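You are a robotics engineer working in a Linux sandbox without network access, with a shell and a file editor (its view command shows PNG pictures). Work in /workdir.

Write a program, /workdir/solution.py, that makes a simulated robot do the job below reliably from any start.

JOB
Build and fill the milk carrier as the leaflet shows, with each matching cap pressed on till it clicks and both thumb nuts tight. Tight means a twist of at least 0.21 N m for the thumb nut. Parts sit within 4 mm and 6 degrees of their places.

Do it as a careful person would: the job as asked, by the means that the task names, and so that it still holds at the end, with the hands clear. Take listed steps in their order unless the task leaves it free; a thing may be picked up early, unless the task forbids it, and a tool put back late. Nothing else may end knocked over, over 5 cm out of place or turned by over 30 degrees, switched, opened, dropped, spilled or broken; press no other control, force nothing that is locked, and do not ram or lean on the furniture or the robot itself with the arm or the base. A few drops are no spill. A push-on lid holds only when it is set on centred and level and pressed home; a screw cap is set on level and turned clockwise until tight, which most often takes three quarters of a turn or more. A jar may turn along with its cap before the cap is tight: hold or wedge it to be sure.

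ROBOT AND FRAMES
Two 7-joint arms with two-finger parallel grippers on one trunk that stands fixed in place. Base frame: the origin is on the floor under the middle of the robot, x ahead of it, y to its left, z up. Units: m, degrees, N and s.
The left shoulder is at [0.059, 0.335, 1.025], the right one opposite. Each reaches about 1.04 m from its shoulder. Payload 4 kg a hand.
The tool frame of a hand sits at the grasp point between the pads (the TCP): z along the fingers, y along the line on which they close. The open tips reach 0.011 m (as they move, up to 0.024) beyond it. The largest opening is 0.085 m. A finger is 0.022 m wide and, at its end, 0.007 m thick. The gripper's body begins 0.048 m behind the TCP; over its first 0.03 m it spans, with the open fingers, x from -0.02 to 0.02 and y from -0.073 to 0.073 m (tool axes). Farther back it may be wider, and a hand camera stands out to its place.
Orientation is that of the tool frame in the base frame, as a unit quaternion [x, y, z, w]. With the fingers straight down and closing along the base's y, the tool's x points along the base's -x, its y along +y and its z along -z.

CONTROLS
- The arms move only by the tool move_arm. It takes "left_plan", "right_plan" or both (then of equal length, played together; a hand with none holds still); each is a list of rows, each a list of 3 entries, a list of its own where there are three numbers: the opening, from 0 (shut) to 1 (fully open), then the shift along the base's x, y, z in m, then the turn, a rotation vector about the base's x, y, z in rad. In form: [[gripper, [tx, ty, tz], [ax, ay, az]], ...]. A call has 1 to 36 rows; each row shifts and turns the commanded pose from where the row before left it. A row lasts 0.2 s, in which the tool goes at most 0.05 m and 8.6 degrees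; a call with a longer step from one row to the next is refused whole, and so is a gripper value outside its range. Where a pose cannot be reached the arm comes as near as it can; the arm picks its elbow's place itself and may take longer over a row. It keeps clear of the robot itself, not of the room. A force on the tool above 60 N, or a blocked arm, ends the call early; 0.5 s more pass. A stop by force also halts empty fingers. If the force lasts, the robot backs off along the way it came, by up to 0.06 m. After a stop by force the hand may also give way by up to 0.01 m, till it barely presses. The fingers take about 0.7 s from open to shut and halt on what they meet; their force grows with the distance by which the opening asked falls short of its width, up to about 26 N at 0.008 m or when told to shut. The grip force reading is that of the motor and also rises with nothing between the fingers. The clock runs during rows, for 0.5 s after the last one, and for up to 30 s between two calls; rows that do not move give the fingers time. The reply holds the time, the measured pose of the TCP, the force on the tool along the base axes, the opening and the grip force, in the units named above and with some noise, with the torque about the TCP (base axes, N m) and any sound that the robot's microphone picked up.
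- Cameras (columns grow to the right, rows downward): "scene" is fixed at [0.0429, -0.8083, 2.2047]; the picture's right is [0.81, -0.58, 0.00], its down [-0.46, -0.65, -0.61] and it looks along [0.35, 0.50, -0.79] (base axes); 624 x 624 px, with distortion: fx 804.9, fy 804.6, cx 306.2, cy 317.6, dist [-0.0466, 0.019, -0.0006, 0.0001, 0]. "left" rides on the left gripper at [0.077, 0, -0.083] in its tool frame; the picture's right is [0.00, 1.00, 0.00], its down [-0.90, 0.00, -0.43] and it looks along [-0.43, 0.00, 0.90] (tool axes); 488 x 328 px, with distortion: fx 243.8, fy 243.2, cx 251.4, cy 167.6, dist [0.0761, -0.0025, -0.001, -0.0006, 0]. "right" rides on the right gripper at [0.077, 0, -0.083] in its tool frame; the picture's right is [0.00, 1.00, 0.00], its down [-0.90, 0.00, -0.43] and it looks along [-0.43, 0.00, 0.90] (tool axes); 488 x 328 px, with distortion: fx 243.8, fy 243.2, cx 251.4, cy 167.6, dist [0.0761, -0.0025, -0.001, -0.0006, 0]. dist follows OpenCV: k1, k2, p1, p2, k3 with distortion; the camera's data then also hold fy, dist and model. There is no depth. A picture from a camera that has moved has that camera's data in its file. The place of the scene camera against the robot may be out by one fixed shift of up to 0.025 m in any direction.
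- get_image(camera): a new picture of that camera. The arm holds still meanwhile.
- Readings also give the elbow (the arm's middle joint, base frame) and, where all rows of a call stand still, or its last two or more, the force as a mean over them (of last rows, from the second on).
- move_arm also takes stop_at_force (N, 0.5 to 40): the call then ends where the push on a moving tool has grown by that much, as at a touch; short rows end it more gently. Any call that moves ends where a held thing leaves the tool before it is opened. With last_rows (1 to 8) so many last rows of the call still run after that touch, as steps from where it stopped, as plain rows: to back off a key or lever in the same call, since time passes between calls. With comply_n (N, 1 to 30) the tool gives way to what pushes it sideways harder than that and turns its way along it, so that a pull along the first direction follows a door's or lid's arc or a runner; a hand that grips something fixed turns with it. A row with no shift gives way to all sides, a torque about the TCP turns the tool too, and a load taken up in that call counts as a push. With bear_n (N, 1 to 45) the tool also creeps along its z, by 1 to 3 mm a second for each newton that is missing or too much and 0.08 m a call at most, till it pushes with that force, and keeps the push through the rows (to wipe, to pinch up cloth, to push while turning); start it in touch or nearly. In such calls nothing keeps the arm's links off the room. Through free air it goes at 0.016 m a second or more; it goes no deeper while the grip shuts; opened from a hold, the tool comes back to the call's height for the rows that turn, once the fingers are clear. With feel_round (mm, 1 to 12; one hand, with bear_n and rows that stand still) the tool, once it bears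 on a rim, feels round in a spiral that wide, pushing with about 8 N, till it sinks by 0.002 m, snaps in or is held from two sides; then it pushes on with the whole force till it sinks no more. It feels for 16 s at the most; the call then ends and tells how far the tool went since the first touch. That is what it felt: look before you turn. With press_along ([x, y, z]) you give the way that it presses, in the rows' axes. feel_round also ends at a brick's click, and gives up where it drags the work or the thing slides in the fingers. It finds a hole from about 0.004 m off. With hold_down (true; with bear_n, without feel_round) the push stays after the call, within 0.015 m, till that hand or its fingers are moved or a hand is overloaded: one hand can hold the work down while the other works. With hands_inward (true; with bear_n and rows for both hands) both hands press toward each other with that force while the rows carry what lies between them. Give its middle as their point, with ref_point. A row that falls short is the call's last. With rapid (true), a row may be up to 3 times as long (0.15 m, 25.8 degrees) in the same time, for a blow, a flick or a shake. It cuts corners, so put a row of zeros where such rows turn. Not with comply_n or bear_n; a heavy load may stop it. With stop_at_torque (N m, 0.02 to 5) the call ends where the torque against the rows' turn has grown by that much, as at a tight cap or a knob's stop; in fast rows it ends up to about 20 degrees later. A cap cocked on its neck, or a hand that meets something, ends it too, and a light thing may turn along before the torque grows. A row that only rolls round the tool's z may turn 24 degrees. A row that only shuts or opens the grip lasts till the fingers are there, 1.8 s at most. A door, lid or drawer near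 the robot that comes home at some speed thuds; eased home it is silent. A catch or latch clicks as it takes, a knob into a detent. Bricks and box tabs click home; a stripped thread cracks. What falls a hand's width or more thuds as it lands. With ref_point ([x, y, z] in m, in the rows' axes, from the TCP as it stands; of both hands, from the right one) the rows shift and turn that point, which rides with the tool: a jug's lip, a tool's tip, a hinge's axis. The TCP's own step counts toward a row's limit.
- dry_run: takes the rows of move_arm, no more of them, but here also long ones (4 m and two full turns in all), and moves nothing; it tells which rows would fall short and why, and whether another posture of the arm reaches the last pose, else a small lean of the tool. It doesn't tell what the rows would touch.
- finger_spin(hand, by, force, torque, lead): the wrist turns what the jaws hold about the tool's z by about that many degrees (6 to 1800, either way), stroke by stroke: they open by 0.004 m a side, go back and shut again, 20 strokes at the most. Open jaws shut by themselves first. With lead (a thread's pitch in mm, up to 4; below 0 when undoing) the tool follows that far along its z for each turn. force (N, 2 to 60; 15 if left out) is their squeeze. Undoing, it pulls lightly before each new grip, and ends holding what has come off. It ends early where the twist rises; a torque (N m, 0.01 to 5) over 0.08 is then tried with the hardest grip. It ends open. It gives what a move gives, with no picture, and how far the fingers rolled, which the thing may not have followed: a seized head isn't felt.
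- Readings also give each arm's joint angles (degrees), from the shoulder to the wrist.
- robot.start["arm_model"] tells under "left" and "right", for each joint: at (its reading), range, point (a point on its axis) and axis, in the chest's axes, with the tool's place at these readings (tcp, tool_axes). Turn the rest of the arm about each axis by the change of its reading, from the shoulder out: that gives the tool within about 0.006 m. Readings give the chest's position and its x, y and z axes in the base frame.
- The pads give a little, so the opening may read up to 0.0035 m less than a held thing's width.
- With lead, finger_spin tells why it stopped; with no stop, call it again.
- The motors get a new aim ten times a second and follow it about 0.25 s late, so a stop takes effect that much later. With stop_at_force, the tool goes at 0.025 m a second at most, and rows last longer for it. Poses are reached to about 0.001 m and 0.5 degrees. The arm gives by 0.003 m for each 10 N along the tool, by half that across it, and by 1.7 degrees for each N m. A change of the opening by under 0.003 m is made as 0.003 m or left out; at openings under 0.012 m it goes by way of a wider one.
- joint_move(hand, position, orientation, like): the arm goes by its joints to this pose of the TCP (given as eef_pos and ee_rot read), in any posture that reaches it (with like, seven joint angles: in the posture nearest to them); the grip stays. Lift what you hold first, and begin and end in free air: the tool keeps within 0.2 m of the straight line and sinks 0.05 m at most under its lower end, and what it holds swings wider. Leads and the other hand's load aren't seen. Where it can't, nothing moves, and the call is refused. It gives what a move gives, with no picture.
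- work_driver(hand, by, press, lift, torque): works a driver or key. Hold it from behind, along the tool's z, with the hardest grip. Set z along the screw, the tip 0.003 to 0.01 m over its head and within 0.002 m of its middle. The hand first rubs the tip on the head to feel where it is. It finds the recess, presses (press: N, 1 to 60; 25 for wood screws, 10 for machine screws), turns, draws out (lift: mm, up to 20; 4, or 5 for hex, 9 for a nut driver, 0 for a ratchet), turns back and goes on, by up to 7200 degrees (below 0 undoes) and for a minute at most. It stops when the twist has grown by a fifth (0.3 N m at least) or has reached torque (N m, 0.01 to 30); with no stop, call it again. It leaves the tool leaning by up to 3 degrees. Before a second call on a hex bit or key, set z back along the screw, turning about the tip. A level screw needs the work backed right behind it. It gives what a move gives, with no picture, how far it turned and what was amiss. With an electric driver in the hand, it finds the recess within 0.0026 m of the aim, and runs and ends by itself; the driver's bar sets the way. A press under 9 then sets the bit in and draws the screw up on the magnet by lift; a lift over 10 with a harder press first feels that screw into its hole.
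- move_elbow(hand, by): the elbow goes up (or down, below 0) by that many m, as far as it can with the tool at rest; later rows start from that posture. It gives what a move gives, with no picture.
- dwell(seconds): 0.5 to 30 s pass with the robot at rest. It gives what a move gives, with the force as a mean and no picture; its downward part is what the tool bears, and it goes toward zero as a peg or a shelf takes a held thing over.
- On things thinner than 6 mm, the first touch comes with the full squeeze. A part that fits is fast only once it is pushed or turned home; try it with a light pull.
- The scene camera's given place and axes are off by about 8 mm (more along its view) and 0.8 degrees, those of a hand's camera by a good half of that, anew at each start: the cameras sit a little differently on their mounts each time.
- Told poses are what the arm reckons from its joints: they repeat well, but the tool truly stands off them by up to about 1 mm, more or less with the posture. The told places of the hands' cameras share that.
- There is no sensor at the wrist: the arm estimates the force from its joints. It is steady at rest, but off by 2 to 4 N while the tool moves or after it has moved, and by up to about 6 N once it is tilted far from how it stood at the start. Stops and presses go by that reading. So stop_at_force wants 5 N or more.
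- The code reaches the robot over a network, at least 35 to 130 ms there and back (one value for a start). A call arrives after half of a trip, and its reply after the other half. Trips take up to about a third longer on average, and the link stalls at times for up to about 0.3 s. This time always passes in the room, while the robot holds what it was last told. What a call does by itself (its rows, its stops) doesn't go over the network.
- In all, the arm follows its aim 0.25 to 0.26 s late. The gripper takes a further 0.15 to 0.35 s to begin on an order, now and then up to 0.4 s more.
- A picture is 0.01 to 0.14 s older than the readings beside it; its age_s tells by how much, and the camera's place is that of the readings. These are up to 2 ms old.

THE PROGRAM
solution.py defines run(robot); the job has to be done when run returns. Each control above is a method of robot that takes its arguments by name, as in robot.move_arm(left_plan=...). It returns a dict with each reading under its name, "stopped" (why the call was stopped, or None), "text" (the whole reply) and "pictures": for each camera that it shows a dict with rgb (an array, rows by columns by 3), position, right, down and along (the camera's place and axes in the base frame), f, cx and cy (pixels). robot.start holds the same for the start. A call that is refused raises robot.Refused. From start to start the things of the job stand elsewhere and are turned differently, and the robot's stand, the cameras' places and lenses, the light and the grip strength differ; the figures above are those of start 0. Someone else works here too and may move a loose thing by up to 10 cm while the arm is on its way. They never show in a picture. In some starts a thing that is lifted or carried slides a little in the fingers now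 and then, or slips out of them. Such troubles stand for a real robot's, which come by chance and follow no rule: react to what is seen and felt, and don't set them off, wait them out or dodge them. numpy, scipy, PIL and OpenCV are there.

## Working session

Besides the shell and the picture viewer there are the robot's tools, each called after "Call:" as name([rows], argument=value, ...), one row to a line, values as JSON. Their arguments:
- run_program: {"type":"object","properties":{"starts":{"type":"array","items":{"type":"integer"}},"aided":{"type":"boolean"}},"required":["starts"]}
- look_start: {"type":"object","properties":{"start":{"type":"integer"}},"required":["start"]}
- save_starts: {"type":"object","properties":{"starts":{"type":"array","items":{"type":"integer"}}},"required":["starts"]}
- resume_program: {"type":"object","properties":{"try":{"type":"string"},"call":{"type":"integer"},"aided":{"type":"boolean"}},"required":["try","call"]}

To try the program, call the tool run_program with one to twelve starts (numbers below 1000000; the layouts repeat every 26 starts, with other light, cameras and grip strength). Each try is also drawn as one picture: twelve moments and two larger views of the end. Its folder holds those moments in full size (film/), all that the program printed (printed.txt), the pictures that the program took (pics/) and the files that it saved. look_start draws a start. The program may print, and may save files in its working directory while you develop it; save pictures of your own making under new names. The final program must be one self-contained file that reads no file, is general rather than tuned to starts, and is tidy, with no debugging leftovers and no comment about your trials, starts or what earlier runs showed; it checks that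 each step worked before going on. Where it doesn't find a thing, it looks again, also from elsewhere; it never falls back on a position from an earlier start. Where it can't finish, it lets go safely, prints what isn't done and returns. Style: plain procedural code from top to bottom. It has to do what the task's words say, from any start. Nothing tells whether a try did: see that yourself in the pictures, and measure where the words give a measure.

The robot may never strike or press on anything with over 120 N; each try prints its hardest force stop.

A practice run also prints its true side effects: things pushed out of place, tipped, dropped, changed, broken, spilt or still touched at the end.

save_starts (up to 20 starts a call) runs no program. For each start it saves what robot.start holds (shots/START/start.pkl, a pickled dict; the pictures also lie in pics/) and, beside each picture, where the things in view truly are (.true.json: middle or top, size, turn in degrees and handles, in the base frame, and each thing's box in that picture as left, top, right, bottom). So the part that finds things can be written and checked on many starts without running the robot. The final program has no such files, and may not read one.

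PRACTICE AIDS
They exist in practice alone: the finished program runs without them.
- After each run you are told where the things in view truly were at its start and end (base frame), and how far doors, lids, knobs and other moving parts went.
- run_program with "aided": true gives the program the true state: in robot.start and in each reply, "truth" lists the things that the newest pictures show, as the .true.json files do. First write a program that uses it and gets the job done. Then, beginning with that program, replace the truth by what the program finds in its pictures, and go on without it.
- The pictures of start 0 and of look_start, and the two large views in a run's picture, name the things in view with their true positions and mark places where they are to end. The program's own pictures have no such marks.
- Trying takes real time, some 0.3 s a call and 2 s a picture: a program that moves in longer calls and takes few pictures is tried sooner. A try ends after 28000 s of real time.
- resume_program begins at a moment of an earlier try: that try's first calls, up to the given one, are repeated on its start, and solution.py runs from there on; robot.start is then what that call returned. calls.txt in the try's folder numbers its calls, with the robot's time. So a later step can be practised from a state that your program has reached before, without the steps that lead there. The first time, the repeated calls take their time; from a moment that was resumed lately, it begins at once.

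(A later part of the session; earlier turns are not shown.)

```bash
cd /workdir; cat src/e_look.py
```

```text
# ---------------------------------------------------------------- going places and looking

def is_held(side):
    return -0.005 < reading(side, "opening") - HANDS[side]["hold"].width < 0.008 and reading(side, "opening") > 0.002


def check_held(side):
    name = HANDS[side]["holds"]
    if name and not is_held(side):
        HANDS[side]["holds"] = None
        raise Dropped(name, side)


def comfort(side, angles):
    """How far each posture keeps the elbow from the wall, the joints from their ends and from lining up, and the elbow from lying far over."""
    _, points, axes = linkage(side, angles)
    sizes, over = np.abs(angles), np.abs(np.arcsin(axes[:, 3, 2])) / DEG
    margins = np.column_stack([[158, 120, 158, 180, 158, 114, 160] - sizes, sizes[:, 1] - 5, sizes[:, 5] - 8 - 0.8 * over, 46 - over])
    return np.minimum(-placed(np.linalg.inv(STATE["wall"]), points[:, 3])[:, 1] - 0.11, 0.2 * DEG * margins.min(1))


def swing_elbow(side, postures):
    """Go through the postures with the tool at rest. Returns whether the arm did."""
    robot, where = STATE["robot"], frame_of(HANDS[side]["aim"])
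    pose = {"position": where[:3, 3].tolist(), "orientation": Rotation.from_matrix(where[:3, :3]).as_quat().tolist()}
    try:
        return not any(take_reply(robot.joint_move(hand=side, like=like, **pose))["stopped"] for like in postures.tolist())
    except robot.Refused:
        return False


def mind_elbow(side, path):
    """Swing the elbow round if the path would else lead the arm into an awkward posture. Returns how many steps the arm can then go."""
    swings = [np.tile(reading(side, "joint angles"), (2, 1))]
    for _ in range(12):
        swings.append(stepped(side, swings[-1], tool(side), np.array([-10, 10]) * DEG))
    postures = [np.concatenate(swings)]
    for goal in frames_of(path[:60]):
        postures.append(stepped(side, postures[-1], goal))
    ease = np.minimum(comfort(side, np.concatenate(postures)), 0.03).reshape(len(postures), -1, 2)
    worst, barred = np.minimum.accumulate(ease[1:]), np.minimum.accumulate(ease[0]) < min(ease[0, 0, 0], 0) - 0.002
    merit = np.average(worst, 0, 0.93 ** np.arange(len(worst))) - 0.0005 * np.arange(13)[:, None] - barred
    far, way = np.unravel_index(np.argmax(merit), merit.shape) if worst[-1, 0, 0] < 0 else (0, 0)
    if not swing_elbow(side, np.array(swings)[1:far + 1, way]):
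        far = 0
        if worst[0, 0, 0] < min(ease[0, 0, 0], -0.035):
            raise Blocked(f"no room for the {side} elbow")
    return int(np.clip(np.sum(worst[:, far, way] > min(ease[0, far, way], 0) - 0.006), 1, 12 if worst[-1, far, way] < 0.03 else 36))


def follow(side, path):
    """Go along the path, stretch by stretch. Returns why the arm was stopped, or None."""
    stopped = None
    while len(path) and not stopped:
        count = mind_elbow(side, path)
        check_held(side)
        stopped, path = play({side: np.vstack([HANDS[side]["aim"], path[:count]])}), path[count:]
    check_held(side)
    return stopped


def path_to(side, goal):
    """The steps to a pose: brisk ones for an empty hand, short ones for a loaded hand, so that a thing that slips isn't flung."""
    hand = HANDS[side]
    if not hand["holds"]:
        return between([hand["aim"], *np.repeat(route(side, goal), 2, axis=0)])
    corners = low_route(side, goal) if gone([hand["aim"], goal] * (1 - UP))[-1] > 0.04 else None
    return evenly(np.array([hand["aim"], *route(side, goal)]) if corners is None else corners, 0.016)


def go(side, goal, opening=None):
    """Travel to a pose through free air."""
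    if opening is not None:
        HANDS[side]["opening"] = opening
    for _ in range(3):
        stopped = follow(side, path_to(side, goal))
        if not stopped:
            if not HANDS[side]["holds"]:
                HANDS[side]["aim"] = goal + 0.3 * (pose_of(side, tool(side), goal[3]) - goal)
            return
        move(side, within_reach(side, HANDS[side]["aim"] + 0.02 * UP), step=0.01)
    raise Trouble(f"the {side} arm was held up: {stopped}")


def choose_parking(table):
    """Let the arms wait well apart, the left one as near the wall as is safe."""
    spare = -placed(np.linalg.inv(table), HANDS["left"]["shoulder"])[1] - 0.21
    HANDS["left"]["heading"] = yaw_of(table) + np.clip(spare / 0.41, -12 * DEG, 20 * DEG)
    HANDS["right"]["heading"] = yaw_of(table) - 20 * DEG


def park(side):
    if np.abs(HANDS[side]["aim"] - parking(side)).max() > 0.02:
        go(side, parking(side))


def travel(side, goal, opening=None):
    park(other(side))
    go(side, goal, opening)


def viewpoint(side, target, distance, heading, roll, lean, above):
    """The pose nearest to the wanted one from which a hand's camera has the target so far above its middle, and how far off it is."""
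    options = np.array(list(itertools.product(np.arange(0, 0.2, 0.025), np.array([0, -30, 30, -60, 60]) * DEG,
                                              np.array([0, -45, 45, -90, 90]) * DEG, np.arange(-30, 41, 5) * DEG)))
    frames = frames_at(Rotation.from_euler("ZYZ", [heading, -lean, roll] + options[:, [1, 3, 2]] * [1, -1, 1])) @ DOWN
    eyes = target - (distance + options[:, :1]) * (frames[:, :3, :3] @ CAMERA_AXES @ [0, -np.sin(above), np.cos(above)])
    frames[:, :3, 3] = eyes - frames[:, :3, :3] @ CAMERA_AT
    poses, costs = poses_of(side, frames), np.abs(options) @ [6, 1, 1, 1.5]
    outline, fixed = outline_of(side), boxes_but(HANDS[side]["holds"])
    good = (reach(side, poses) > 0.004) & (lowest(poses, outline) > STATE["ceiling"])
    for i in sorted(np.flatnonzero(good), key=costs.__getitem__)[:300]:
        if room(poses[i], outline, fixed)[0] > 0.025:
            return poses[i], costs[i]
    return None, np.inf


def watch(target, distance, heading=None, roll=0.0, lean=26 * DEG, sides=None, above=0.0):
    """A list with a view of the target from the hand that does it best; empty if none can."""
    options = []
    for side in sides or STATE["sides"]:
        pose, cost = viewpoint(side, target, distance, azimuth(side, target) if heading is None else heading, roll, lean, above)
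        options.append((cost + np.linalg.norm(target - HANDS[side]["shoulder"]), side, pose))
    _, side, pose = min(options, key=lambda option: option[0])
    if pose is None:
        return []
    try:
        travel(side, pose, None if HANDS[side]["holds"] else 0.0)
    except Blocked:
        return []
    return [snap(side)]


def look_around(target, distance):
    """Views of the target from five sides, clear of the fingers."""
    side = by_distance(target, STATE["sides"])[0]
    return [view for heading, lean in np.array([(0, 14), (90, -17), (0, 43), (-90, -17), (0, -15)]) * DEG
            for view in watch(target, distance, azimuth(side, target) + heading, lean=lean, above=12 * DEG)]


def look_over_table(roll):
    return [view for y, x in itertools.product((-0.12, -0.4, -0.7, -0.95), (0.12, 0.35))
            for view in watch(placed(THINGS["table"]["at"], [x, y, 0]), 0.4, roll=roll)]


def by_distance(point, sides=SIDES):
    return sorted(sides, key=lambda side: np.linalg.norm(point[:3] - HANDS[side]["shoulder"]))


def learn_grey(views):
    for side in {view["camera"] for view in views}:
        STATE[side + " grey"] = table_grey([view for view in views if view["camera"] == side])
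    for view in views:
        view.pop("colours", None)


def scene_middle():
    """The frame on the table at which the scene camera is aimed, with x away from the robot."""
    scene = STATE["robot"].start["pictures"]["scene"]
    position, along = np.array(scene["position"]), np.array(scene["along"])
    middle = position + along * (TABLE - position[2]) / along[2]
    return frame(*middle, np.arctan2(middle[1], middle[0]))


def floor_merit(view, where):
    """How well the edges of the carrier's floor fit near a frame, and that place. The camera's mount isn't known yet, so the height is left free."""
    add_thing("floor", "floor", where)
    align("floor", [view], 0.012)
    where = THINGS["floor"]["at"]
    share = align("floor", [view], 0.012, np.insert(on_table("floor"), 2, UP, 0))[0]
    del THINGS["floor"]
    return share, where


def find_floor():
    """Look where the scene camera is aimed, and then around there, until the carrier's floor shows beyond doubt."""
    ahead, views, most, best = scene_middle(), [], 1.3, None
    for x, y, roll in ((0, 0, 0), (-0.05, 0, 60), (0, 0, -60), (-0.08, -0.15, 0), (-0.08, 0.1, 0), (0.1, 0, 0), (0, -0.3, 0)):
        target = placed(ahead, [x, y, 0])
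        for view in watch(target, 0.45, roll=roll * DEG, sides=by_distance(target)[:1], above=12 * DEG):
            views.append(view)
            for where, score in itertools.islice(candidates("floor", [view], target, 0.4, 0.01), 6):
                share, where = floor_merit(view, where)
                if score + share > most:
                    most, best = score + share, where
        if most > 1.65:
            break
    if best is None:
        raise Trouble("the carrier's floor was not found")
    add_thing("floor", "floor", best @ frame(yaw=np.pi * (np.cos(yaw_of(best) - yaw_of(ahead)) < 0)))
    return views


def find_fixed(of_kind, views, middle, radius, **options):
    """Find a large thing, with more views of where it should be if these don't show it."""
    for distance, roll in ((0.45, 0), (0.5, 40 * DEG), (0.5, -40 * DEG), (None, None)):
        found = search(of_kind, 1, views, middle, radius, span=0.012, least=0.85, **options)
        if found:
            return add_thing(of_kind, of_kind, found[0])
        views += watch(middle, distance, roll=roll) if distance else []
    raise Trouble(f"the {of_kind} was not found")


def find_loose(views):
    """Add the loose things that are still missing and that the views show. Returns whether all are known."""
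    middle = placed(THINGS["table"]["at"], [0.25, -0.55, 0])
    for of_kind, count in LOOSE.items():
        missing = [name for name in (f"{of_kind} {k + 1}" for k in range(count)) if name not in THINGS]
        for name, where in zip(missing, search(of_kind, len(missing), views, middle, 0.62, least=1.35) if missing else []):
            add_thing(name, of_kind, where)
            if of_kind in ("bottle", "cap"):
                paint = THINGS[name]["paint"] = paint_of(name, views)
                if not paint or sum(THINGS[each]["paint"] == paint for each in named(of_kind)) > 2:
                    del THINGS[name]
    return sum(thing["kind"] in LOOSE for thing in THINGS.values()) == sum(LOOSE.values())


def complete(views):
    """Look over the table from more sides until all the loose things are known."""
    for roll in (50 * DEG, -50 * DEG, None):
        if find_loose(views):
            return
        views += look_over_table(roll) if roll else []
    raise Trouble("some of the parts were not found")


def survey():
    """Find the floor, the rack and the furniture, and learn how the hands' cameras sit. Until it is seen, the wall is taken to be near."""
    THINGS.clear()
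    STATE.update(ceiling=TABLE + 0.25, sides=SIDES, wall=frame(*HANDS["left"]["shoulder"], yaw_of(scene_middle())) @ frame(y=0.15))
    for side in SIDES:
        HANDS[side]["mount"] = np.zeros(6)
        move(side, np.array([*HANDS[side]["aim"][:2], 1.04, *HANDS[side]["aim"][3:]]), parking(side), opening=0.0)
    views = find_floor()
    middle = THINGS["floor"]["at"][:3, 3]
    add_thing("table", "table", frame(*middle[:2], TABLE, yaw_of(STATE["wall"])) @ frame(-0.2, 0.5))
    STATE["sides"] = [side for side in SIDES if np.linalg.norm(middle - HANDS[side]["shoulder"]) < 0.92] or by_distance(middle)[:1]
    for side, (roll, lean) in itertools.product(STATE["sides"], ((-80, 15), (0, 26), (80, 15))):
        views += watch(middle, 0.36, roll=roll * DEG, lean=lean * DEG, sides=[side])
    views = [view for view in views if view["camera"] in STATE["sides"]]
    learn_grey(views)
    calibrate(views)
    if align("floor", views, 0.003)[0] < 0.65:
        raise Trouble("the views of the carrier's floor don't agree")
    find_fixed("rack", views, middle, 0.45, step=0.008)
    for name, of_kind, y, z in RACK:
        add_thing(name, of_kind, THINGS["rack"]["at"] @ frame(0, y, z), "rack")
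    away = THINGS["rack"]["at"][:3, 3] - middle
    ahead = frame(*middle[:2], TABLE, np.arctan2(-away[0], away[1]))
    for y in (0.12, 0.36):
        views += watch(placed(ahead, [-0.1, y, 0]), 0.45, yaw_of(ahead))
    find_fixed("table", views, placed(ahead, [-0.22, 0.58, 0]), 0.25, step=0.012, yaws=yaw_of(ahead) + np.arange(-24, 25, 1.5) * DEG)
    table = STATE["wall"] = THINGS["table"]["at"]
    choose_parking(table)
    for x, y, lean in ((0.14, -0.12, 26), (0.3, -0.15, 35), (0.3, -0.5, 35), (0.1, -0.6, 26), (0.3, -0.85, 35), (0.1, -0.9, 26)):
        views += watch(placed(table, [x, y, 0]), 0.45, yaw_of(table), lean=lean * DEG)
    learn_grey(views)
    find_fixed("leaflet", views, placed(ahead, [0.22, 0, 0]), 0.25, step=0.008, yaws=yaw_of(table) + np.arange(-30, 31, 2) * DEG)
    if align("rack", views, 0.003)[0] < 0.6 and not search_edges("rack", views, 0.05, 5 * DEG):
        raise Trouble("the boards were not found in the rack")
    STATE.update(ceiling=CRUISE, survey=views)
    complete(views)


def has_left(name, views):
    """Whether the views show neither a loose thing's colour nor its edges at its place."""
    model, where = model_of(name), THINGS[name]["at"]
    hits, shown = probe(views, [cover_map(view, movables([name])) for view in views], model["probes"][model["probes"][:, 3] == model["probes"][0, 3]],
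                        np.array([[*where[:3, 3], yaw_of(where)]]), not model["symmetry"])
    return np.mean(shown > 0) > 0.75 and hits.sum() < 0.3 * shown.sum() and not locate(name, views, (0.004,))


def search_colours(name, views, radius):
    """Look for a loose thing on the table around its last place. Returns whether it was found."""
    thing = THINGS.pop(name)
    for where in search(thing["kind"], 2, views, thing["at"][:3, 3], radius, least=1.35):
        THINGS[name] = dict(thing, at=where)
        if "paint" not in thing or paint_of(name, views) == thing["paint"]:
            return True
    THINGS[name] = thing
    return False


def look_for(name, middle, radius):
    """Look at a place from all sides for a part that may lie any way, and at what it may have pushed. Returns how well it shows there."""
    of_kind = THINGS[name]["kind"]
    STATE["ceiling"] = CRUISE + 0.06 * (of_kind == "end board")
    views = look_around(middle, 0.24 if of_kind in ("cap", "nut") else 0.3)
    STATE["ceiling"] = CRUISE
    if len(views) < 2:
        return 0.0
    if clear_of(middle[None], boxes_of(["rack"]))[0] < 0.2:
        find_leans(views, name)
    merit = examine(name, views, middle, radius)
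    for each in set(neighbours(name, 0.02)) - set(members("rack")) if merit > FAINT else ():
        locate(each, views)
    return merit


def neighbours(name, distance):
    """The parts near a thing that are not yet in the carrier."""
    return [each for each, thing in THINGS.items() if each != name and thing["kind"] in SEATS and thing["on"] != "floor"
            and gaps(boxes_of([name])[None], boxes_of([each]), distance)[0] < distance]


def middle_of(name):
    return (THINGS[name]["at"] @ heart_of(name))[:3, 3]


def places_to_look(name):
    """Where a lost part may be, and how far around: below its last place, then wherever its colour shows on the table."""
    below, views = (middle_of(name) + [*middle_of(name)[:2], TABLE]) / 2, []
    yield below, 0.16
    for roll in (0, 60 * DEG):
        views += look_over_table(roll)
        for place in coloured_patches(name, views, below):
            yield place, 0.1


def find_fallen(name):
    """Find a part however it lies. If it is off the middle of the views, it is looked at once more. A faint likeness counts only if no clear one shows."""
    THINGS[name]["doubts"] += 1
    most, best = FAINT, None
    for middle, radius in places_to_look(name):
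        merit = look_for(name, middle, radius)
        if merit > FAINT and (merit < CLEAR or np.linalg.norm(middle_of(name) - middle) > 0.07):
            merit = look_for(name, middle_of(name), 0.08)
        if merit > most:
            most, best = merit, THINGS[name]["at"]
        if most > CLEAR:
            break
    if best is None:
        raise Trouble(f"the {THINGS[name]['kind']} was not found again")
    THINGS[name]["at"] = best


def find_again(name):
    """Look for a thing that isn't where it was. A loose one that stood upright has most likely been moved a little."""
    middle, views, thing = np.array([*THINGS[name]["at"][:2, 3], TABLE]), [], THINGS[name]
    if name == "floor":
        for rolls, radius, turn in (((0,), 0.03, 15), ((60, -60), 0.12, 35)):
            views = [view for roll in rolls for view in watch(middle, 0.42, roll=roll * DEG)]
            if search_edges(name, views, radius, turn * DEG):
                return
        raise Trouble("the carrier was not found again")
    for roll in (0, 60) if thing["kind"] in LOOSE and not thing["doubts"] and not is_astray(name) else ():
        views += watch(middle, 0.31, roll=roll * DEG)
        if search_colours(name, views, 0.15):
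            THINGS[name]["doubts"] = 1
            return
    find_fallen(name)


def refresh(views):
    """Find the loose things again that the views show to have left their places. Returns whether there were any."""
    before = {name: THINGS[name]["at"] for name in loose_things()}
    gone = [name for name in before if has_left(name, views)]
    for name in gone:
        find_again(name)
    return any(np.linalg.norm((THINGS[name]["at"] - before[name])[:3, 3]) > 0.005 for name in gone)


def locate(name, views, spans=(0.003, 0.012)):
    """Take a thing's exact place from the views. Returns whether they show it there."""
    before = THINGS[name]["at"]
    for span in spans:
        if align(name, views, span)[0] > 0.5:
            return True
        set_frame(name, before)
    return False
```

```bash
cd /workdir; sed -n 1,260p src/f_handle.py
```

```text
# ---------------------------------------------------------------- taking and putting down

def apart(first, second):
    """The distance and the angle between two frames."""
    step = np.linalg.inv(first) @ second
    return np.linalg.norm(step[:3, 3]), np.linalg.norm(cv2.Rodrigues(step[:3, :3])[0])


def aim_at(side, where):
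    """The pose for a tool frame near the hand's present one."""
    return pose_of(side, where, HANDS[side]["aim"][3])


def opening_for(name, side, grip):
    """The opening with which to come down over a thing: as wide as its neighbours let it be, in case it leans."""
    width, spare = HANDS[side]["hold"][:2]
    poses = poses_of(side, [backed(THINGS[name]["at"] @ grip, distance) for distance in (0, HOVER / 2, HOVER)])
    openings = np.minimum(width + 2 * spare + np.array([0.012, 0.008, 0.004]), WIDEST)
    return next((opening for opening in openings if room(poses, hand_boxes(opening), boxes_but(name, "table")).min() > 0.004), width + 2 * spare)


def close_in(name, side, grip):
    """Bring the open hand over the thing, looking on the way. Returns whether the thing is still where it was."""
    before, opening = THINGS[name]["at"], opening_for(name, side, grip)
    hover = pose_of(side, backed(before @ grip, HOVER))
    rise = CRUISE + 0.01 - lowest(hover, hand_boxes(opening))[0]
    if rise > 0.02:
        travel(side, within_reach(side, hover + rise * UP), opening)
        if refresh([snap(side)]):
            return False
    travel(side, hover, opening)
    views = [snap(side)]
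    spans = (0.003,) if THINGS[name]["on"] or is_astray(name) else (0.003, 0.012)
    if not locate(THINGS[name]["on"] or name, views, spans) and THINGS[name]["doubts"] < 2:
        find_again(name)
        return False
    shift, turn = apart(before, THINGS[name]["at"])
    return shift < 0.006 and turn < 6 * DEG and not refresh(views)


def between_pads(side, name, planned):
    """A thing's frame in the tool frame, once the pads have centred and squared it."""
    grip = np.linalg.inv(tool(side)) @ THINGS[name]["at"]
    square = np.eye(4)
    square[:3, :3] = cv2.Rodrigues(np.cross(grip[:3, :3] @ planned[:3, 1], [0, 1, 0]))[0]
    grip = square @ grip
    return frame(y=-placed(grip, planned[:3, 3])[1]) @ grip


def let_go(side):
    """Open the fingers a little and draw the hand back along them."""
    width, spare = HANDS[side]["hold"][:2]
    HANDS[side]["holds"] = None
    move(side, opening=max(width + 2 * spare, 0.0125, HANDS[side]["opening"]), rest=2)
    move(side, aim_at(side, backed(frame_of(HANDS[side]["aim"]), HOVER)), step=0.01, rest=1)


def close_on(side, at):
    """Bring the open hand to this tool frame and shut it. Returns whether it holds something as wide as it should; if not, it draws back."""
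    stopped = move(side, aim_at(side, backed(at, 0.8 * HOVER)), aim_at(side, at), step=0.005, rest=1, stop_at_force=8)
    if not stopped:
        move(side, opening=0.0, rest=2)
    if stopped or not is_held(side):
        STATE["misses"] += 1
        let_go(side)
        return False
    return True


def take(name, chosen):
    """Pick a thing up as planned. Returns whether it is in the hand."""
    side, grip = chosen["side"], chosen["grip"]
    HANDS[side]["hold"] = chosen["hold"]
    if not close_in(name, side, grip):
        return False
    if not close_on(side, THINGS[name]["at"] @ grip):
        find_fallen(name)
        return False
    HANDS[side].update(holds=name, grip=between_pads(side, name, grip), source=THINGS[name]["at"])
    THINGS[name].update(on=None, doubts=0)
    STATE["misses"] = 0
    move(side, HANDS[side]["aim"] + chosen["hold"].lift * UP, step=0.005, stop_at_force=20)
    check_held(side)
    return True


def hand_over(name, taker):
    """Pass the held thing to the other hand. Returns whether that has it; if not, the thing is put down."""
    side, giver = taker["side"], other(taker["side"])
    HANDS[side]["hold"] = taker["hold"]
    travel(giver, holding_at(giver, taker["meeting"]))
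    for _ in range(2):
        look_at_load(giver, snap(giver))
        go(side, pose_of(side, backed(THINGS[name]["at"] @ taker["grip"], HOVER)), opened_for(taker["hold"]))
        check_held(giver)
        if close_on(side, THINGS[name]["at"] @ taker["grip"]):
            HANDS[side].update(holds=name, grip=between_pads(side, name, taker["grip"]), source=None)
            let_go(giver)
            check_held(side)
            return True
    check_held(giver)
    put_back(giver)
    return False


def holding_at(side, where):
    """The pose that brings the held thing to this frame."""
    return pose_of(side, where @ np.linalg.inv(HANDS[side]["grip"]))


def look_at_load(side, view, ground=None):
    """Take from the view whether the held thing has slid down or turned between the pads.

    Of the flat boards and the bar the camera sees only the top, which doesn't tell; they right themselves as they go in.
    Of an end board it tells enough only if the board is known to touch the ground at this height.
    """
    name, hand = HANDS[side]["holds"], HANDS[side]
    telling = side in STATE["sides"] and (ground or THINGS[name]["kind"] not in (*PLAIN, "end board"))
    seen = telling and trace(dict(view, rim=-30), name, 0.001)
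    if not seen:
        return
    lever = max(0.03, 0.6 * np.linalg.norm(hand["grip"][:3, 3]))
    down = unit(view["tool"][2, :3] * [-1, 0, -1] + [0, 0, 0.05])
    farthest, aside = (60, 8) if ground else (40, 2)
    slips = np.array(list(itertools.product(np.arange(-24, farthest), np.arange(-500, 500, 1 / lever), np.arange(-aside, aside + 1)))) * 0.0005
    steps = frames_at(Rotation.from_rotvec(slips[:, 1:2] * [0, 1, 0]), slips[:, [0, 2]] @ [down, np.cross([0, 1, 0], down)])
    steps[:, :3, 3] += 0.012 * ([0, 0, 1] - steps[:, :3, 2])
    points = placed(hand["grip"], seen["points"])
    moves = np.array([shifts(seen, view["tool"] @ step @ hand["grip"]) for step in (frame(*0.002 * down), frame(tilt=(0, 0.002 / lever)))])
    weights = np.minimum(np.abs(moves).max(0) / 2, 1) ** 2 * (np.abs(seen["normal"][:, 1]) > 0.7 if ground else 1)
    use = weights > 0.1
    merit = np.concatenate([edge_match(view, view["tool"] @ some, points[use], seen["normal"][use], weights[use]) for some in np.array_split(steps, 20)])
    if ground:
        boxes = (view["tool"] @ steps @ hand["grip"])[:, None] @ model_of(name)["boxes"]
        risen = boxes[:, 0, 2, 3] - boxes_of([name])[0, 2, 3]
        merit -= 200 * np.maximum(np.abs(lowest_of(boxes) - ground) - 0.0008, 0) + 60 * np.maximum(np.maximum(risen, -slips[:, 0]) - 0.0008, 0)
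    sizes = np.abs(slips * [1, lever, 1])
    best = np.argmax(merit - np.minimum(sizes[:, :2], 0.003).sum(1) * 30 - sizes @ [3, 3, 20])
    if sizes[best, :2].max() > 0.0017 and merit[best] > merit[sizes[:, :2].max(1) < 0.0006].max() + 0.16:
        hand["grip"] = steps[best] @ hand["grip"]
        THINGS[name]["at"] = view["tool"] @ hand["grip"]


def put_down(side, spot):
    name = HANDS[side]["holds"]
    travel(side, holding_at(side, frame(z=0.035) @ spot))
    look_at_load(side, snap(side))
    move(side, holding_at(side, frame(z=0.008) @ spot), step=0.004, stop_at_force=8)
    move(side, holding_at(side, frame(z=-0.0015) @ spot), step=0.002, stop_at_force=8)
    doubtful = THINGS[name]["kind"] == "end board" or THINGS[name]["at"][2, 3] > spot[2, 3] + 0.004
    let_go(side)
    THINGS[name]["at"] = spot
    if doubtful or not locate(name, [snap(side)]):
        find_fallen(name)


def ease_off(side):
    """Lower the held thing until it rests on something, and let it go."""
    move(side, HANDS[side]["aim"] + UP * (TABLE - HANDS[side]["aim"][2]), step=0.004, stop_at_force=8)
    let_go(side)


def put_back(side):
    """Put the held thing down where it was taken, or straight below if it came from the other hand."""
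    name = HANDS[side]["holds"]
    if HANDS[side]["source"] is not None:
        return put_down(side, HANDS[side]["source"])
    park(other(side))
    ease_off(side)
    find_fallen(name)


def recover(name, side):
    """Find a thing again that has left the fingers."""
    let_go(side)
    find_fallen(name)


def finished(floor):
    """The boxes of the carrier with all its boards, standing there."""
    boards = [seat @ KINDS[of_kind]["boxes"] for of_kind, seats in SEATS.items() if of_kind not in LOOSE for seat in seats]
    return floor @ np.concatenate([KINDS["floor"]["boxes"], *boards])


def surroundings(floor):
    """The boxes of the fixed things and of the carrier, once it is built there."""
    return np.concatenate([boxes_of(["table", "leaflet", "rack"]), finished(floor)])


def free_spots(name, keep_clear):
    """Places on the open table for a part: first those with room around them, near the arms and away from the table's edge."""
    model, table, views = model_of(name), THINGS["table"]["at"], STATE["survey"]
    yaws = np.arange(0, min(model["symmetry"], np.pi) or 0.1, 30 * DEG)
    spots = np.array([table @ frame(x, -y, model["height"] - TABLE, yaw) for x in np.arange(0.04, 0.4, 0.02) for y in np.arange(0.08, 1.1, 0.02) for yaw in yaws])
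    distance = np.min([np.linalg.norm(spots[:, :2, 3] - HANDS[side]["shoulder"][:2], axis=1) for side in STATE["sides"]], axis=0)
    spots, distance = spots[distance < 0.82], distance[distance < 0.82]
    around = np.abs(model["boxes"][0, [0, 1], [0, 1]]).max() if not model["symmetry"] else model["boxes"][0, [0, 1], [0, 1]]
    hits, shown = probe(views, [cover_map(view, []) for view in views], probes((GREY, oblong(*(around + np.full(2, 0.02))), 0)),
                        np.column_stack([spots[:, :2, 3], np.full(len(spots), TABLE), np.arctan2(spots[:, 1, 0], spots[:, 0, 0])]), False)
    inside = np.linalg.inv(table) @ spots @ model["boxes"][0]
    on_table = ((hits > 0.3 * shown).all(1) | (inside[:, 1, 3] > -0.7)) & (inside[:, 0, 3] - np.abs(inside[:, 0, :3]).sum(1) > 0.015)
    spots, distance = spots[on_table], distance[on_table]
    fixed = np.concatenate([boxes_but(name, "table"), boxes_of(["table"])[:1], keep_clear])
    free = np.concatenate([gaps(spots[first:first + 300, None] @ model["boxes"][:4], fixed, 0.07) for first in range(0, len(spots), 300)])
    merit = free - 0.25 * np.maximum(np.abs(distance - 0.56) - 0.1, 0) - 0.05 * np.linalg.norm(spots[:, :2, 3] - THINGS[name]["at"][:2, 3], axis=1)
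    merit -= 0.7 * np.maximum(0.12 - (np.linalg.inv(table) @ spots)[:, 0, 3], 0)
    return [spots[i] for i in np.argsort(-merit) if free[i] > 0.015]


def good_spots(name, floor, keep_clear, seats):
    """Free spots from which a part can go to one of the seats, once the carrier stands at `floor`."""
    of_kind, others = THINGS[name]["kind"], boxes_but(name, "floor")
    later = np.concatenate([surroundings(floor), others[gaps(others[:, None], keep_clear) > 0.012]]) if of_kind in LOOSE else boxes_but(name)
    spots = free_spots(name, np.concatenate([finished(floor), keep_clear]))
    for spot in spots[:40:2] + spots[40::1 + len(spots) // 100]:
        onward = plan_seating(of_kind, spot, seats or SEATS[of_kind], floor, later)
        if onward and onward["merit"] > 0.01:
            yield spot


def would_swing(name):
    """Whether a thing lies so far over that it would swing in the usual hold."""
    return THINGS[name]["kind"] in ("bottle", "block") and THINGS[name]["at"][2, 2] < 0.8


def ways_to_take(name, fixed, where=None):
    of_kind = THINGS[name]["kind"]
    holds = ([] if would_swing(name) else HOLDS[of_kind]) + (odd_holds(of_kind) if is_astray(name) else [])
    return grasps(of_kind, THINGS[name]["at"] if where is None else where, fixed, holds, STATE["sides"])


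def top_of(name):
    """A point on top of a part, near its middle."""
    boxes = boxes_of([name])
    axes = np.concatenate([boxes[:, :3, :3], -boxes[:, :3, :3]], 2).transpose(0, 2, 1)
    tops = boxes[:, :3, 3] + axes[np.arange(len(boxes)), np.argmax(unit(axes)[..., 2], 1)]
    return tops[np.argmax(tops[:, 2] - 0.6 * np.linalg.norm((tops - middle_of(name))[:, :2], axis=1))]


def drag(name, shift):
    """Set the shut fingers on top of a part and draw it along by this much. Returns whether a hand could."""
    leans = np.repeat([0, 12, 24, 36], 12) * DEG
    touches = np.array([tips_at(frame(*top_of(name), k * 30 * DEG), lean, 0.0) for k, lean in enumerate(leans)])
    paths = np.array([frame(*part * shift, 0.002) for part in (0, 0.5, 1)]) @ touches[:, None]
    merits = [rate(side, Hold(0.0, 0.0, 0.0), paths, -1, boxes_but(name, "table")) - 0.01 * leans for side in STATE["sides"]]
    if not np.isfinite(np.max(merits)):
        return False
    hand, best = np.unravel_index(np.argmax(merits), np.shape(merits))
    side = STATE["sides"][hand]
    travel(side, pose_of(side, backed(touches[best], HOVER)), 0.0)
    move(side, *(aim_at(side, backed(touches[best], distance)) for distance in (0.015, -0.008)), step=0.004, stop_at_force=8)
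    move(side, HANDS[side]["aim"] + [*shift, 0, 0, 0, 0], step=0.003, rest=1, bear_n=7)
    move(side, aim_at(side, backed(frame_of(HANDS[side]["aim"]), HOVER)), step=0.005, rest=1)
    return True


def right_boards(name):
    """Stand up a board that leans in the rack at or beside this one. Returns whether there was one."""
```

```bash
cd /workdir; sed -n 261,500p src/f_handle.py
```

```text
    for each, _, y, z in RACK:
        upright = THINGS["rack"]["at"] @ frame(0, y, z)
        if THINGS[each]["on"] == "rack" and apart(upright, THINGS[each]["at"])[1] > 3 * DEG and each in (name, *neighbours(name, 0.03)):
            if drag(each, (placed(upright @ np.linalg.inv(THINGS[each]["at"]), top_of(each)) - top_of(each))[:2]):
                THINGS[each]["at"] = upright
                find_leans(look_around(middle_of(each), 0.3))
                return True
    return False


def drag_clear(name):
    """Drag a fallen part to where it can be taken, or at least toward the open table. Returns whether it was moved."""
    where, boxes, others = THINGS[name]["at"], model_of(name)["boxes"], boxes_but(name, "table")
    shifts = np.vstack([circle(radius, count=16) for radius in (0.03, 0.06, 0.09, 0.12, 0.16)])
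    paths = np.array([[frame(*part * shift, 0.003) @ where for part in np.linspace(0, 1, 9)] for shift in shifts])
    free = gaps(paths.reshape(-1, 1, 4, 4) @ boxes, others).reshape(len(shifts), -1)
    goals = laid_down(name, paths[:, -1])
    middles = (goals @ heart_of(name))[:, :3, 3]
    inside = (placed(np.linalg.inv(THINGS["table"]["at"]), middles)[:, :2] * [1, -1]).min(1)
    distance = np.min([np.linalg.norm(middles - HANDS[side]["shoulder"], axis=1) for side in STATE["sides"]], axis=0)
    merit = gaps(goals[:, None] @ boxes, others, 0.05) - 0.3 * np.maximum(distance - 0.68, 0) - 0.05 * np.linalg.norm(shifts, axis=1)
    order = [i for i in np.argsort(-merit) if free[i].min() > min(free[i, 0], 0) - 0.002 and inside[i] > 0.02 + 0.5 * model_of(name)["radius"]]
    promising = (i for i in order[:8] if ways_to_take(name, boxes_but(name), goals[i]))
    for i in itertools.chain(promising, order):
        if drag(name, shifts[i]):
            THINGS[name]["at"] = paths[i, -1]
            find_fallen(name)
            return True
    return False


def plan_aside(name, spots):
    """Grips, one for each hand in turn, by which a part comes to stand on one of the spots, and that spot; no grips if there is no way."""
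    of_kind, where, fixed = THINGS[name]["kind"], THINGS[name]["at"], boxes_but(name)
    firsts = ways_to_take(name, fixed)
    holds, tried = list({id(first["hold"]): first["hold"] for first in firsts if first["grip"][2, 2] < -0.3}.values())[:24], []
    for spot in itertools.islice(spots, 0 if not firsts else 12 if is_astray(name) else None):
        tried.append(spot)
        chosen = holds and plan(of_kind, where, [[frame(z=0.035) @ spot, spot]], fixed, holds=holds)
        if chosen:
            return [chosen], chosen["way"][-1]
    for count, spot in itertools.product((0, 1), tried[::4]):
        stages = [grasps(of_kind, None, fixed, odd_holds(of_kind), SIDES) for _ in range(count)] + [grasps(of_kind, spot, fixed, HOLDS[of_kind], SIDES)]
        for first in firsts[:6] + firsts[6::1 + len(firsts) // 8]:
            passes = plan_passes(first, where, stages, fixed)
            if passes:
                return [first, *passes], spot
    return [], None


def set_aside(name, floor, keep_clear=NOTHING, seats=None, depth=0):
    """Stand a part upright on a better spot. If it can't be taken as it lies, a neighbour is moved first, or else it is dragged clear."""
    for _ in range(8):
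        chain, spot = plan_aside(name, good_spots(name, floor, keep_clear, seats))
        try:
            if chain and take(name, chain[0]) and all(hand_over(name, taker) for taker in chain[1:]):
                return put_down(chain[-1]["side"], spot)
        except Dropped as dropped:
            recover(*dropped.args)
        if not chain:
            near = [each for each in neighbours(name, 0.08) if depth < 2 and (is_astray(name) or not THINGS[each]["on"]) and ways_to_take(each, boxes_but(each))]
            freeing = [each for each in near if not THINGS[each]["on"] and ways_to_take(name, boxes_but(name, each))]
            if not freeing and is_astray(name) and drag_clear(name):
                continue
            if not near:
                break
            tallest = max(freeing or near, key=lambda each: np.ptp(model_of(each)["edges"][:, 2]) - apart(THINGS[name]["at"], THINGS[each]["at"])[0])
            set_aside(tallest, floor, keep_clear, depth=depth + 1)
    raise Trouble(f"the {THINGS[name]['kind']} could not be moved to a better place")


# ---------------------------------------------------------------- making room to work

def ease_of_bar(where, later):
    """How well the bar can be taken from there."""
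    chosen = plan_seating("bar", where, SEATS["bar"], THINGS["floor"]["at"], later) or plan("bar", where, [[where]], later)
    return chosen["merit"] if chosen else -1.0


def drawings(where, later):
    """Ways to draw the bar along its y, about pivots on its axis: how well it can be taken after each, and its frames."""
    for pivot in (10, 0.25, -0.25, 0.12, -0.12):
        for distance in np.arange(0.01, min(0.2, 0.6 * abs(pivot)), 0.01):
            frames = np.array([where @ frame(pivot, yaw=-part / pivot) @ frame(-pivot) for part in np.linspace(0, distance, 6)])
            if gaps(frames[None, -1:] @ KINDS["bar"]["boxes"], later[later[:, 2, 3] > TABLE])[0] < 0.004:
                break
            ease = ease_of_bar(frames[-1], later)
            yield ease - 0.02 * distance, frames, RAKE
            if ease > 0.015:
                break


def pushings(where, later):
    """The same for ways to push it along its length, to where it can then be drawn."""
    for distance in (-0.15, -0.1, -0.05, 0.05, 0.1, 0.15):
        frames = np.array([where @ frame(part) for part in np.linspace(0, distance, 6)])
        if gaps(frames[None, 1:] @ KINDS["bar"]["boxes"], later[later[:, 2, 3] > TABLE])[0] > -0.004:
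            yield max([-1.0] + [way[0] for way in drawings(frames[-1], later)]) - 0.003 - 0.02 * abs(distance), frames, 0.0


def sliding_path(side, frames, opening, fixed):
    """Poses that lead the bar through the frames, with open fingers behind it or shut ones at its end; None if there is no room."""
    best, most = None, 0.0015
    way = np.array([0, 1] if opening else [np.sign((np.linalg.inv(frames[0]) @ frames[-1])[0, 3]), 0])
    frames = [frames[0] @ frame(*-0.006 * way), *frames, frames[-1] @ frame(*-0.004 * way)]
    for place, first, last in itertools.product((0, -0.02, 0.02) if opening else (-0.133 * way[0],), range(10, 46, 5), range(0, 41, 10)):
        stops = []
        for where, lean in zip(frames, np.array([first, *np.linspace(first, last, len(frames) - 2), last]) * DEG):
            behind = way[1] * (0.0085 + 0.011 * np.tan(lean) + 0.011 * np.cos(lean))
            stops.append(tips_at(where @ frame(place, -behind, 0.003 + 0.011 * np.sin(lean), -90 * DEG), lean, opening))
        path = poses_of(side, np.array([backed(stops[0], HOVER), *stops, backed(stops[-1], HOVER)]))
        inside = reach(side, path).min()
        if inside > 0.002:
            merit = min(room(path, hand_boxes(opening), fixed, 0.004).min(), inside) - 0.001 * first * DEG - 0.002 * abs(place)
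            if merit > most:
                best, most = path, merit
    return best


def choose_slide(name, ways, least):
    """The best of the ways that a hand can follow: the loose things in its way, the bar's frames, the hand, its path and its opening."""
    options = []
    for merit, frames, opening in ways:
        in_way = [each for each in loose_things() if each != name and gaps(boxes_of([each])[None], frames @ KINDS["bar"]["boxes"][0])[0] < 0.012]
        if merit > least:
            options.append((merit - 0.003 * len(in_way), in_way, frames, opening))
    for _, in_way, frames, opening in sorted(options, key=lambda option: -option[0])[:15]:
        for side in by_distance(frames[-1, :3, 3], STATE["sides"]):
            path = sliding_path(side, frames, opening, boxes_but(name, *in_way))
            if path is not None:
                return in_way, frames, side, path, opening
    return None


def draw_in(name, later):
    """Where the bar lies too far off to be taken, slide it nearer with the finger tips. Returns whether anything was moved."""
    for count in range(8):
        if THINGS[name]["at"][:2, 1] @ THINGS[name]["at"][:2, 3] > 0:
            THINGS[name]["at"] = THINGS[name]["at"] @ frame(yaw=np.pi)
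        where = THINGS[name]["at"]
        ease = ease_of_bar(where, later)
        slide = ease < 0.01 and (choose_slide(name, drawings(where, later), max(ease, 0) + 0.003)
                                 or ease < 0.004 and choose_slide(name, pushings(where, later), max(ease, -0.003)))
        if not slide:
            return count > 0
        in_way, frames, side, path, opening = slide
        if in_way:
            set_aside(in_way[0], THINGS["floor"]["at"], frames @ KINDS["bar"]["boxes"][0])
            continue
        travel(side, path[0], opening)
        views = [snap(side)]
        if locate(name, views) and apart(where, THINGS[name]["at"])[0] < 0.004:
            move(side, *path[1:-1], step=0.005, turn=3 * DEG, stop_at_force=10)
            move(side, aim_at(side, backed(frame_of(HANDS[side]["aim"]), HOVER)), step=0.01, rest=1)
            THINGS[name]["at"], views = frames[-1], [snap(side)]
        if not locate(name, views):
            find_again(name)
    return True


def is_workable(floor):
    """Whether the arms reach every seat of the boards and nuts with the floor standing there."""
    for of_kind in ("end board", "side board", "nut"):
        for seat in SEATS[of_kind]:
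            sources = [floor @ seat] if of_kind == "nut" else [THINGS["rack"]["at"] @ frame(0, y, z) for _, k, y, z in RACK if k == of_kind]
            chosen = plan_seating(of_kind, sources[0], [seat], floor, NOTHING)
            if not chosen or chosen["merit"] < 0.014:
                return False
    return True


def working_place():
    """Where the floor is to stand: where it is, or else near the table's front edge, beside the rack."""
    floor, table = THINGS["floor"]["at"], THINGS["table"]["at"]
    if is_workable(floor):
        return floor
    beside = (np.linalg.inv(table) @ THINGS["rack"]["at"])[1, 3] - 0.2
    places = [table @ frame(0.12, beside - shift, 0.016, 4 * DEG) for shift in np.arange(0, 0.12, 0.005)]
    return next(place for place in places if gaps((place @ KINDS["floor"]["boxes"])[None], boxes_of(["rack"]))[0] > 0.02)


def floor_path(goal, count):
    start = THINGS["floor"]["at"]
    turn = wrapped(yaw_of(goal) - yaw_of(start))
    return np.array([frame(*(start[:3, 3] + t * (goal - start)[:3, 3]), yaw_of(start) + t * turn) for t in np.linspace(0, 1, count)])


def shift_floor(goal):
    """Take the floor by its two rods and carry it to the goal, just above the table."""
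    views = watch(THINGS["floor"]["at"][:3, 3], 0.33)
    if not locate("floor", views):
        return find_again("floor")
    if refresh(views):
        return
    grips, costs = grips_of(HOLDS["floor"][0])
    path, holds = floor_path(goal, 28), {}
    for side, y in zip(SIDES, (ROD, -ROD)):
        options, HANDS[side]["hold"] = frame(0, y) @ grips, HOLDS["floor"][0]
        merit = rate(side, HOLDS["floor"][0], path[[0, -1]] @ options[:, None], 0, boxes_but(*members("floor"))) - costs
        if not np.isfinite(merit.max()):
            raise Trouble("the rods of the floor are out of reach")
        holds[side] = options[np.argmax(merit)]
    for side in by_distance(HANDS["left"]["aim"]):
        go(side, pose_of(side, backed(path[0] @ holds[side], HOVER)), 0.026)
    if locate("floor", [snap(side) for side in SIDES]) and apart(path[0], THINGS["floor"]["at"])[0] < 0.006:
        path = floor_path(goal, 28)
        stopped = [move(side, aim_at(side, path[0] @ holds[side]), step=0.005, stop_at_force=8) for side in SIDES]
        if not any(stopped):
            for side in SIDES:
                HANDS[side]["opening"] = 0.0
            play({side: np.tile(HANDS[side]["aim"], (6, 1)) for side in SIDES})
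            if all(is_held(side) for side in SIDES):
                lifted = np.array([frame(z=0.003) @ path[0], *(frame(z=0.006) @ path), frame(z=0.003) @ path[-1], path[-1], path[-1]])
                play({side: np.vstack([HANDS[side]["aim"], poses_of(side, lifted @ holds[side])]) for side in SIDES}, stop_at_force=25)
                left, right = (placed(tool(side) @ np.linalg.inv(holds[side]), [0, y, 0]) for side, y in zip(SIDES, (ROD, -ROD)))
                set_frame("floor", frame(*(left + right)[:2] / 2, TABLE + 0.016, np.arctan2((right - left)[0], (left - right)[1])))
        for side in SIDES:
            let_go(side)
        locate("floor", [snap(side) for side in SIDES])


def make_room():
    """Move the floor to where the arms can work on it, and move the loose things that would be out of their reach."""
    goal = working_place()
    for _ in range(4):
        if apart(goal, THINGS["floor"]["at"])[0] < 0.008:
            break
        swept = floor_path(goal, 6) @ KINDS["floor"]["boxes"][0]
        for name in loose_things():
            if gaps(boxes_of([name])[None], swept)[0] < 0.012:
                set_aside(name, goal, swept)
        shift_floor(goal)
    floor = THINGS["floor"]["at"]
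    later = np.concatenate([surroundings(floor), [floor @ box(-0.055, 0.055, -0.07, 0.07, 0, 0.145)]])
    for name in loose_things():
        of_kind, where = THINGS[name]["kind"], THINGS[name]["at"]
        if of_kind == "bar":
            draw_in(name, later)
        elif not plan(of_kind, where, [[where]], later, np.arange(-30, 31, 5)):
            set_aside(name, floor)
```

```bash
cd /workdir; cat src/g_build.py
```

```text
# ---------------------------------------------------------------- building

TAPS = [(0, 0), (0, 0.8), (0, -0.8), (1.3, 0), (-1.3, 0), (0, 1.6), (0, -1.6), (1.3, 0.8), (-1.3, -0.8), (1.3, -0.8), (-1.3, 0.8),
        (2.6, 0), (-2.6, 0), (0, 2.4), (0, -2.4)]
TIGHT = 0.3


def held_at(side):
    return THINGS[HANDS[side]["holds"]]["at"]


def steer(side, where):
    """Bring the held part to this frame, going by the arm's readings."""
    for _ in range(4):
        now = held_at(side)
        shift, turn = where[:3, 3] - now[:3, 3], apart(now, where)[1]
        if np.linalg.norm(shift * [1, 1, 0.3]) < 0.00045 and turn < 0.45 * DEG:
            return
        aim, step = HANDS[side]["aim"], where @ np.linalg.inv(now) if turn > 0.3 * DEG else frame(*shift)
        share = 1.0 if np.linalg.norm(shift) > 0.002 else 0.6
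        if move(side, aim + share * (aim_at(side, step @ frame_of(aim)) - aim), step=0.004, turn=3 * DEG, stop_at_force=8):
            return


def line_up(side, base, where):
    """Hold the part at this frame on the base, going by what the camera sees of both. Returns whether the carrier is where it was."""
    views = [snap(side)]
    look_at_load(side, views[0])
    if not locate("floor", views):
        search_edges("floor", views, 0.12, 35 * DEG)
        return False
    if base != "floor":
        locate(base, views, (0.002,))
    steer(side, THINGS[base]["at"] @ where)
    return True


def height_over(side, seat):
    return held_at(side)[2, 3] - seat[2, 3]


def lower(side, seat, height, force=8):
    """Lower the held part to this height over its seat. Returns the height that it came to."""
    move(side, HANDS[side]["aim"] - UP * (height_over(side, seat) - height), step=0.004, rest=1, stop_at_force=force)
    check_held(side)
    return height_over(side, seat)


def tap_in(side, seat, goal, slack, highest=np.inf):
    """Lower the held part to a height over its seat, and feel for the way by light taps where it catches."""
    caught, tap = lower(side, seat, goal - 0.001), 0
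    while caught > goal + slack:
        if tap == len(TAPS) or tap and caught > highest:
            return False
        move(side, HANDS[side]["aim"] + 0.003 * UP, step=0.003)
        steer(side, seat @ frame(*np.array(TAPS[tap]) / 1000, caught + 0.002))
        height = lower(side, seat, goal - 0.001, 8 if tap else 14)
        caught, tap = (height, 0) if height < caught - 0.0025 else (caught, tap + 1)
    return True


def push_home(side, seat):
    """Push the held part down into its seat. It may have slid down in the fingers, so it is in once it has passed the last place where it can catch.

    An end board that catches higher up than its tenons are long has to be sounded again.
    """
    if not tap_in(side, seat, 0.0, *{"end board": (0.006, 0.0155), "nut": (0.008,), "bar": (0.012,)}.get(THINGS[HANDS[side]["holds"]]["kind"], (0.024,))):
        return False
    lower(side, seat, -0.012, 10)
    return True


def press_on(side, seat):
    """Set the held cap on its bottle and press it. Returns whether it clicked."""
    clicks = STATE["clicks"]
    lower(side, seat, -0.004)
    if STATE["clicks"] == clicks:
        lower(side, seat, -0.02, 35)
    return STATE["clicks"] > clicks


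def spin(side, name, degrees, torque):
    """Turn the nut between the fingers. Returns whether the twist rose to the torque."""
    HANDS[side].update(holds=None, opening=0.042)
    reply = take_reply(STATE["robot"].finger_spin(hand=side, by=degrees, force=15, torque=torque, lead=1.0))
    HANDS[side]["aim"] = read_pose(side)
    height = (np.linalg.inv(THINGS["floor"]["at"]) @ THINGS[name]["at"])[2, 3]
    THINGS[name]["at"] = frame(z=-min(reply["fingers rolled"] / 360000, height - 0.176)) @ THINGS[name]["at"]
    return "torque asked" in str(reply["stopped"])


def tighten(name):
    """Run a started nut down and make it tight."""
    where = THINGS[name]["at"]
    chosen = plan("nut", where, [[where]], boxes_but(name, "floor"), (0,))
    if not chosen:
        raise Trouble("a thumb nut is out of reach")
    side = chosen["side"]
    HANDS[side]["hold"] = chosen["hold"]
    travel(side, pose_of(side, backed(where @ chosen["grip"], HOVER)), 0.042)
    if not locate("floor", [snap(side)]):
        raise Trouble("the carrier is not where it was")
    move(side, aim_at(side, THINGS[name]["at"] @ chosen["grip"] @ frame(z=-0.002)), step=0.005, rest=1, stop_at_force=8)
    tight = any(spin(side, name, 1080, TIGHT) for _ in range(3))
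    let_go(side)
    if not tight:
        raise Trouble("a thumb nut did not come tight")


def sound(side):
    """Touch the carrier's floor with the held end board, to learn how it hangs in the fingers."""
    floor = THINGS["floor"]["at"]
    lower(side, floor, 0.0)
    look_at_load(side, snap(side), floor[2, 3])
    move(side, HANDS[side]["aim"] + 0.014 * UP, step=0.005)


def insert(side, base, way):
    """Lead the held part along its way on the base and make it fast. Returns whether it got there."""
    of_kind = THINGS[HANDS[side]["holds"]]["kind"]
    travel(side, holding_at(side, THINGS[base]["at"] @ way[0]))
    if not line_up(side, base, way[0]):
        return False
    if of_kind == "end board":
        sound(side)
    for where in way[1:-1]:
        move(side, holding_at(side, THINGS[base]["at"] @ where), step=0.004, turn=4 * DEG, stop_at_force=8)
        check_held(side)
        if not line_up(side, base, where):
            return False
    if of_kind == "short divider":
        if not (tap_in(side, THINGS[base]["at"] @ way[-1], 0.046, 0.008) and line_up(side, base, way[-1] @ frame(z=0.045))):
            return False
    return (press_on if of_kind == "cap" else push_home)(side, THINGS[base]["at"] @ way[-1])


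def withdraw(side, base, way):
    """Lift the held part back along its way."""
    for where in THINGS[base]["at"] @ way[-2::-1]:
        if where[2, 3] > held_at(side)[2, 3]:
            move(side, HANDS[side]["aim"] + UP * (where - held_at(side))[2, 3], step=0.004, stop_at_force=25)
            move(side, holding_at(side, where), step=0.004, turn=4 * DEG, stop_at_force=8)
    check_held(side)


def is_at(name, where):
    """Whether a thing is at this frame, as nearly as the leaflet asks."""
    step = np.linalg.inv(where) @ THINGS[name]["at"]
    symmetry = model_of(name)["symmetry"]
    turn = max(np.arccos(min(step[2, 2], 1)), abs(wrapped(yaw_of(step), symmetry)) if symmetry else 0)
    return max(np.linalg.norm(step[:2, 3]), abs(step[2, 3])) < 0.004 and turn < 5.5 * DEG


def bring(name, side, base, way):
    """Put the held part in its place, let it go and look at it. Returns whether it went in; if not, it is put back."""
    of_kind = THINGS[name]["kind"]
    for _ in range(4 if of_kind == "end board" else 2):
        if insert(side, base, way):
            THINGS[name].update(on="floor", at=THINGS[base]["at"] @ way[-1])
            if of_kind == "nut":
                spin(side, name, 900, 0.08)
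            let_go(side)
            views = [snap(side)]
            locate("floor", views)
            if not (locate(name, views, (0.003,)) and is_at(name, THINGS[base]["at"] @ way[-1])):
                look_for(name, middle_of(name), 0.12)
            return True
        withdraw(side, base, way)
    STATE["misses"] += 1
    put_back(side)
    if not locate("floor", watch(THINGS["floor"]["at"][:3, 3], 0.36)):
        find_again("floor")
    return False


def seat_part(of_kind, seat, paint=None, base="floor"):
    """Bring a part of this kind, and of this colour, to its seat on the base."""
    for _ in range(12):
        names = [name for name, thing in THINGS.items() if thing["kind"] == of_kind and thing["on"] != "floor" and thing.get("paint") == paint]
        where, went_in = THINGS[base]["at"], False
        options = [(plan_seating(of_kind, THINGS[name]["at"], [seat], where, boxes_but(name)), name) for name in list(filter(is_astray, names)) or names]
        chosen, name = max(options, key=lambda option: option[0]["merit"] if option[0] else -np.inf)
        try:
            if chosen and not would_swing(name):
                went_in = take(name, chosen) and bring(name, chosen["side"], base, np.linalg.inv(where) @ chosen["way"])
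            elif THINGS[name]["on"] == "rack" and right_boards(name):
                continue
            elif of_kind != "bar" or is_astray(name) or ways_to_take(name, boxes_but(name)) or not draw_in(name, boxes_but(name)):
                set_aside(name, THINGS["floor"]["at"], seats=[np.linalg.inv(THINGS["floor"]["at"]) @ where @ seat])
        except Dropped as dropped:
            recover(*dropped.args)
            went_in = of_kind not in ("cap", "nut")
        if went_in:
            THINGS[name]["on"] = "floor" if is_at(name, THINGS[base]["at"] @ seat) else None
        if THINGS[name]["on"] == "floor":
            return
    raise Trouble(f"the {of_kind} could not be seated")


def steps():
    """The leaflet's steps after the floor, in their order."""
    for of_kind in ("end board", "long divider", "side board", "short divider", "block"):
        for seat in SEATS[of_kind]:
            yield of_kind, seat
    for x, y, paint in BOTTLE_SEATS:
        yield "bottle", frame(x, y), paint
    for name in named("bottle"):
        yield "cap", frame(z=0.128), THINGS[name]["paint"], name
    for of_kind in ("bar", "nut"):
        for seat in SEATS[of_kind]:
            yield of_kind, seat


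def build():
    """Do the steps that are left. Both nuts are started before either is tightened, so that the bar stays level."""
    for step in itertools.islice(steps(), len(members("floor")) - 1, None):
        seat_part(*step)
    first, second = sorted(named("nut"), key=lambda name: apart(tool("left"), THINGS[name]["at"])[0])
    for name in (first, second, first):
        tighten(name)


def clear_hands():
    """Put back what a hand still holds, and draw both hands back."""
    for side in sorted(SIDES, key=lambda side: not HANDS[side]["holds"]):
        try:
            if HANDS[side]["holds"]:
                put_back(side)
            park(side)
        except Dropped as dropped:
            recover(*dropped.args)
            park(side)


def give_up(reason):
    """Lower what is still held until it rests, let it go and tell what is left to do."""
    for side, hand in HANDS.items():
        if hand["holds"]:
            ease_off(side)
        if hand["aim"][2] < 1.05:
            move(side, within_reach(side, hand["aim"] + UP * (1.05 - hand["aim"][2])), step=0.005, stop_at_force=8)
    seated = [THINGS[name]["kind"] for name in members("floor")[1:]]
    left = [f"{len(seats) - seated.count(of_kind)} x {of_kind}" for of_kind, seats in SEATS.items() if seated.count(of_kind) < len(seats)]
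    print(f"Not finished: {reason}. Not in place: {', '.join(left) or 'nothing'}. The thumb nuts are not known to be tight.")


def run(robot):
    begin(robot)
    reason, done = None, False
    for _ in range(4):
        try:
            if "survey" in STATE:
                clear_hands()
                complete(STATE["survey"])
            else:
                survey()
            if not done:
                make_room()
                build()
                done = True
            return clear_hands()
        except Exception as trouble:
            reason = trouble
    if not done:
        give_up(reason)
```

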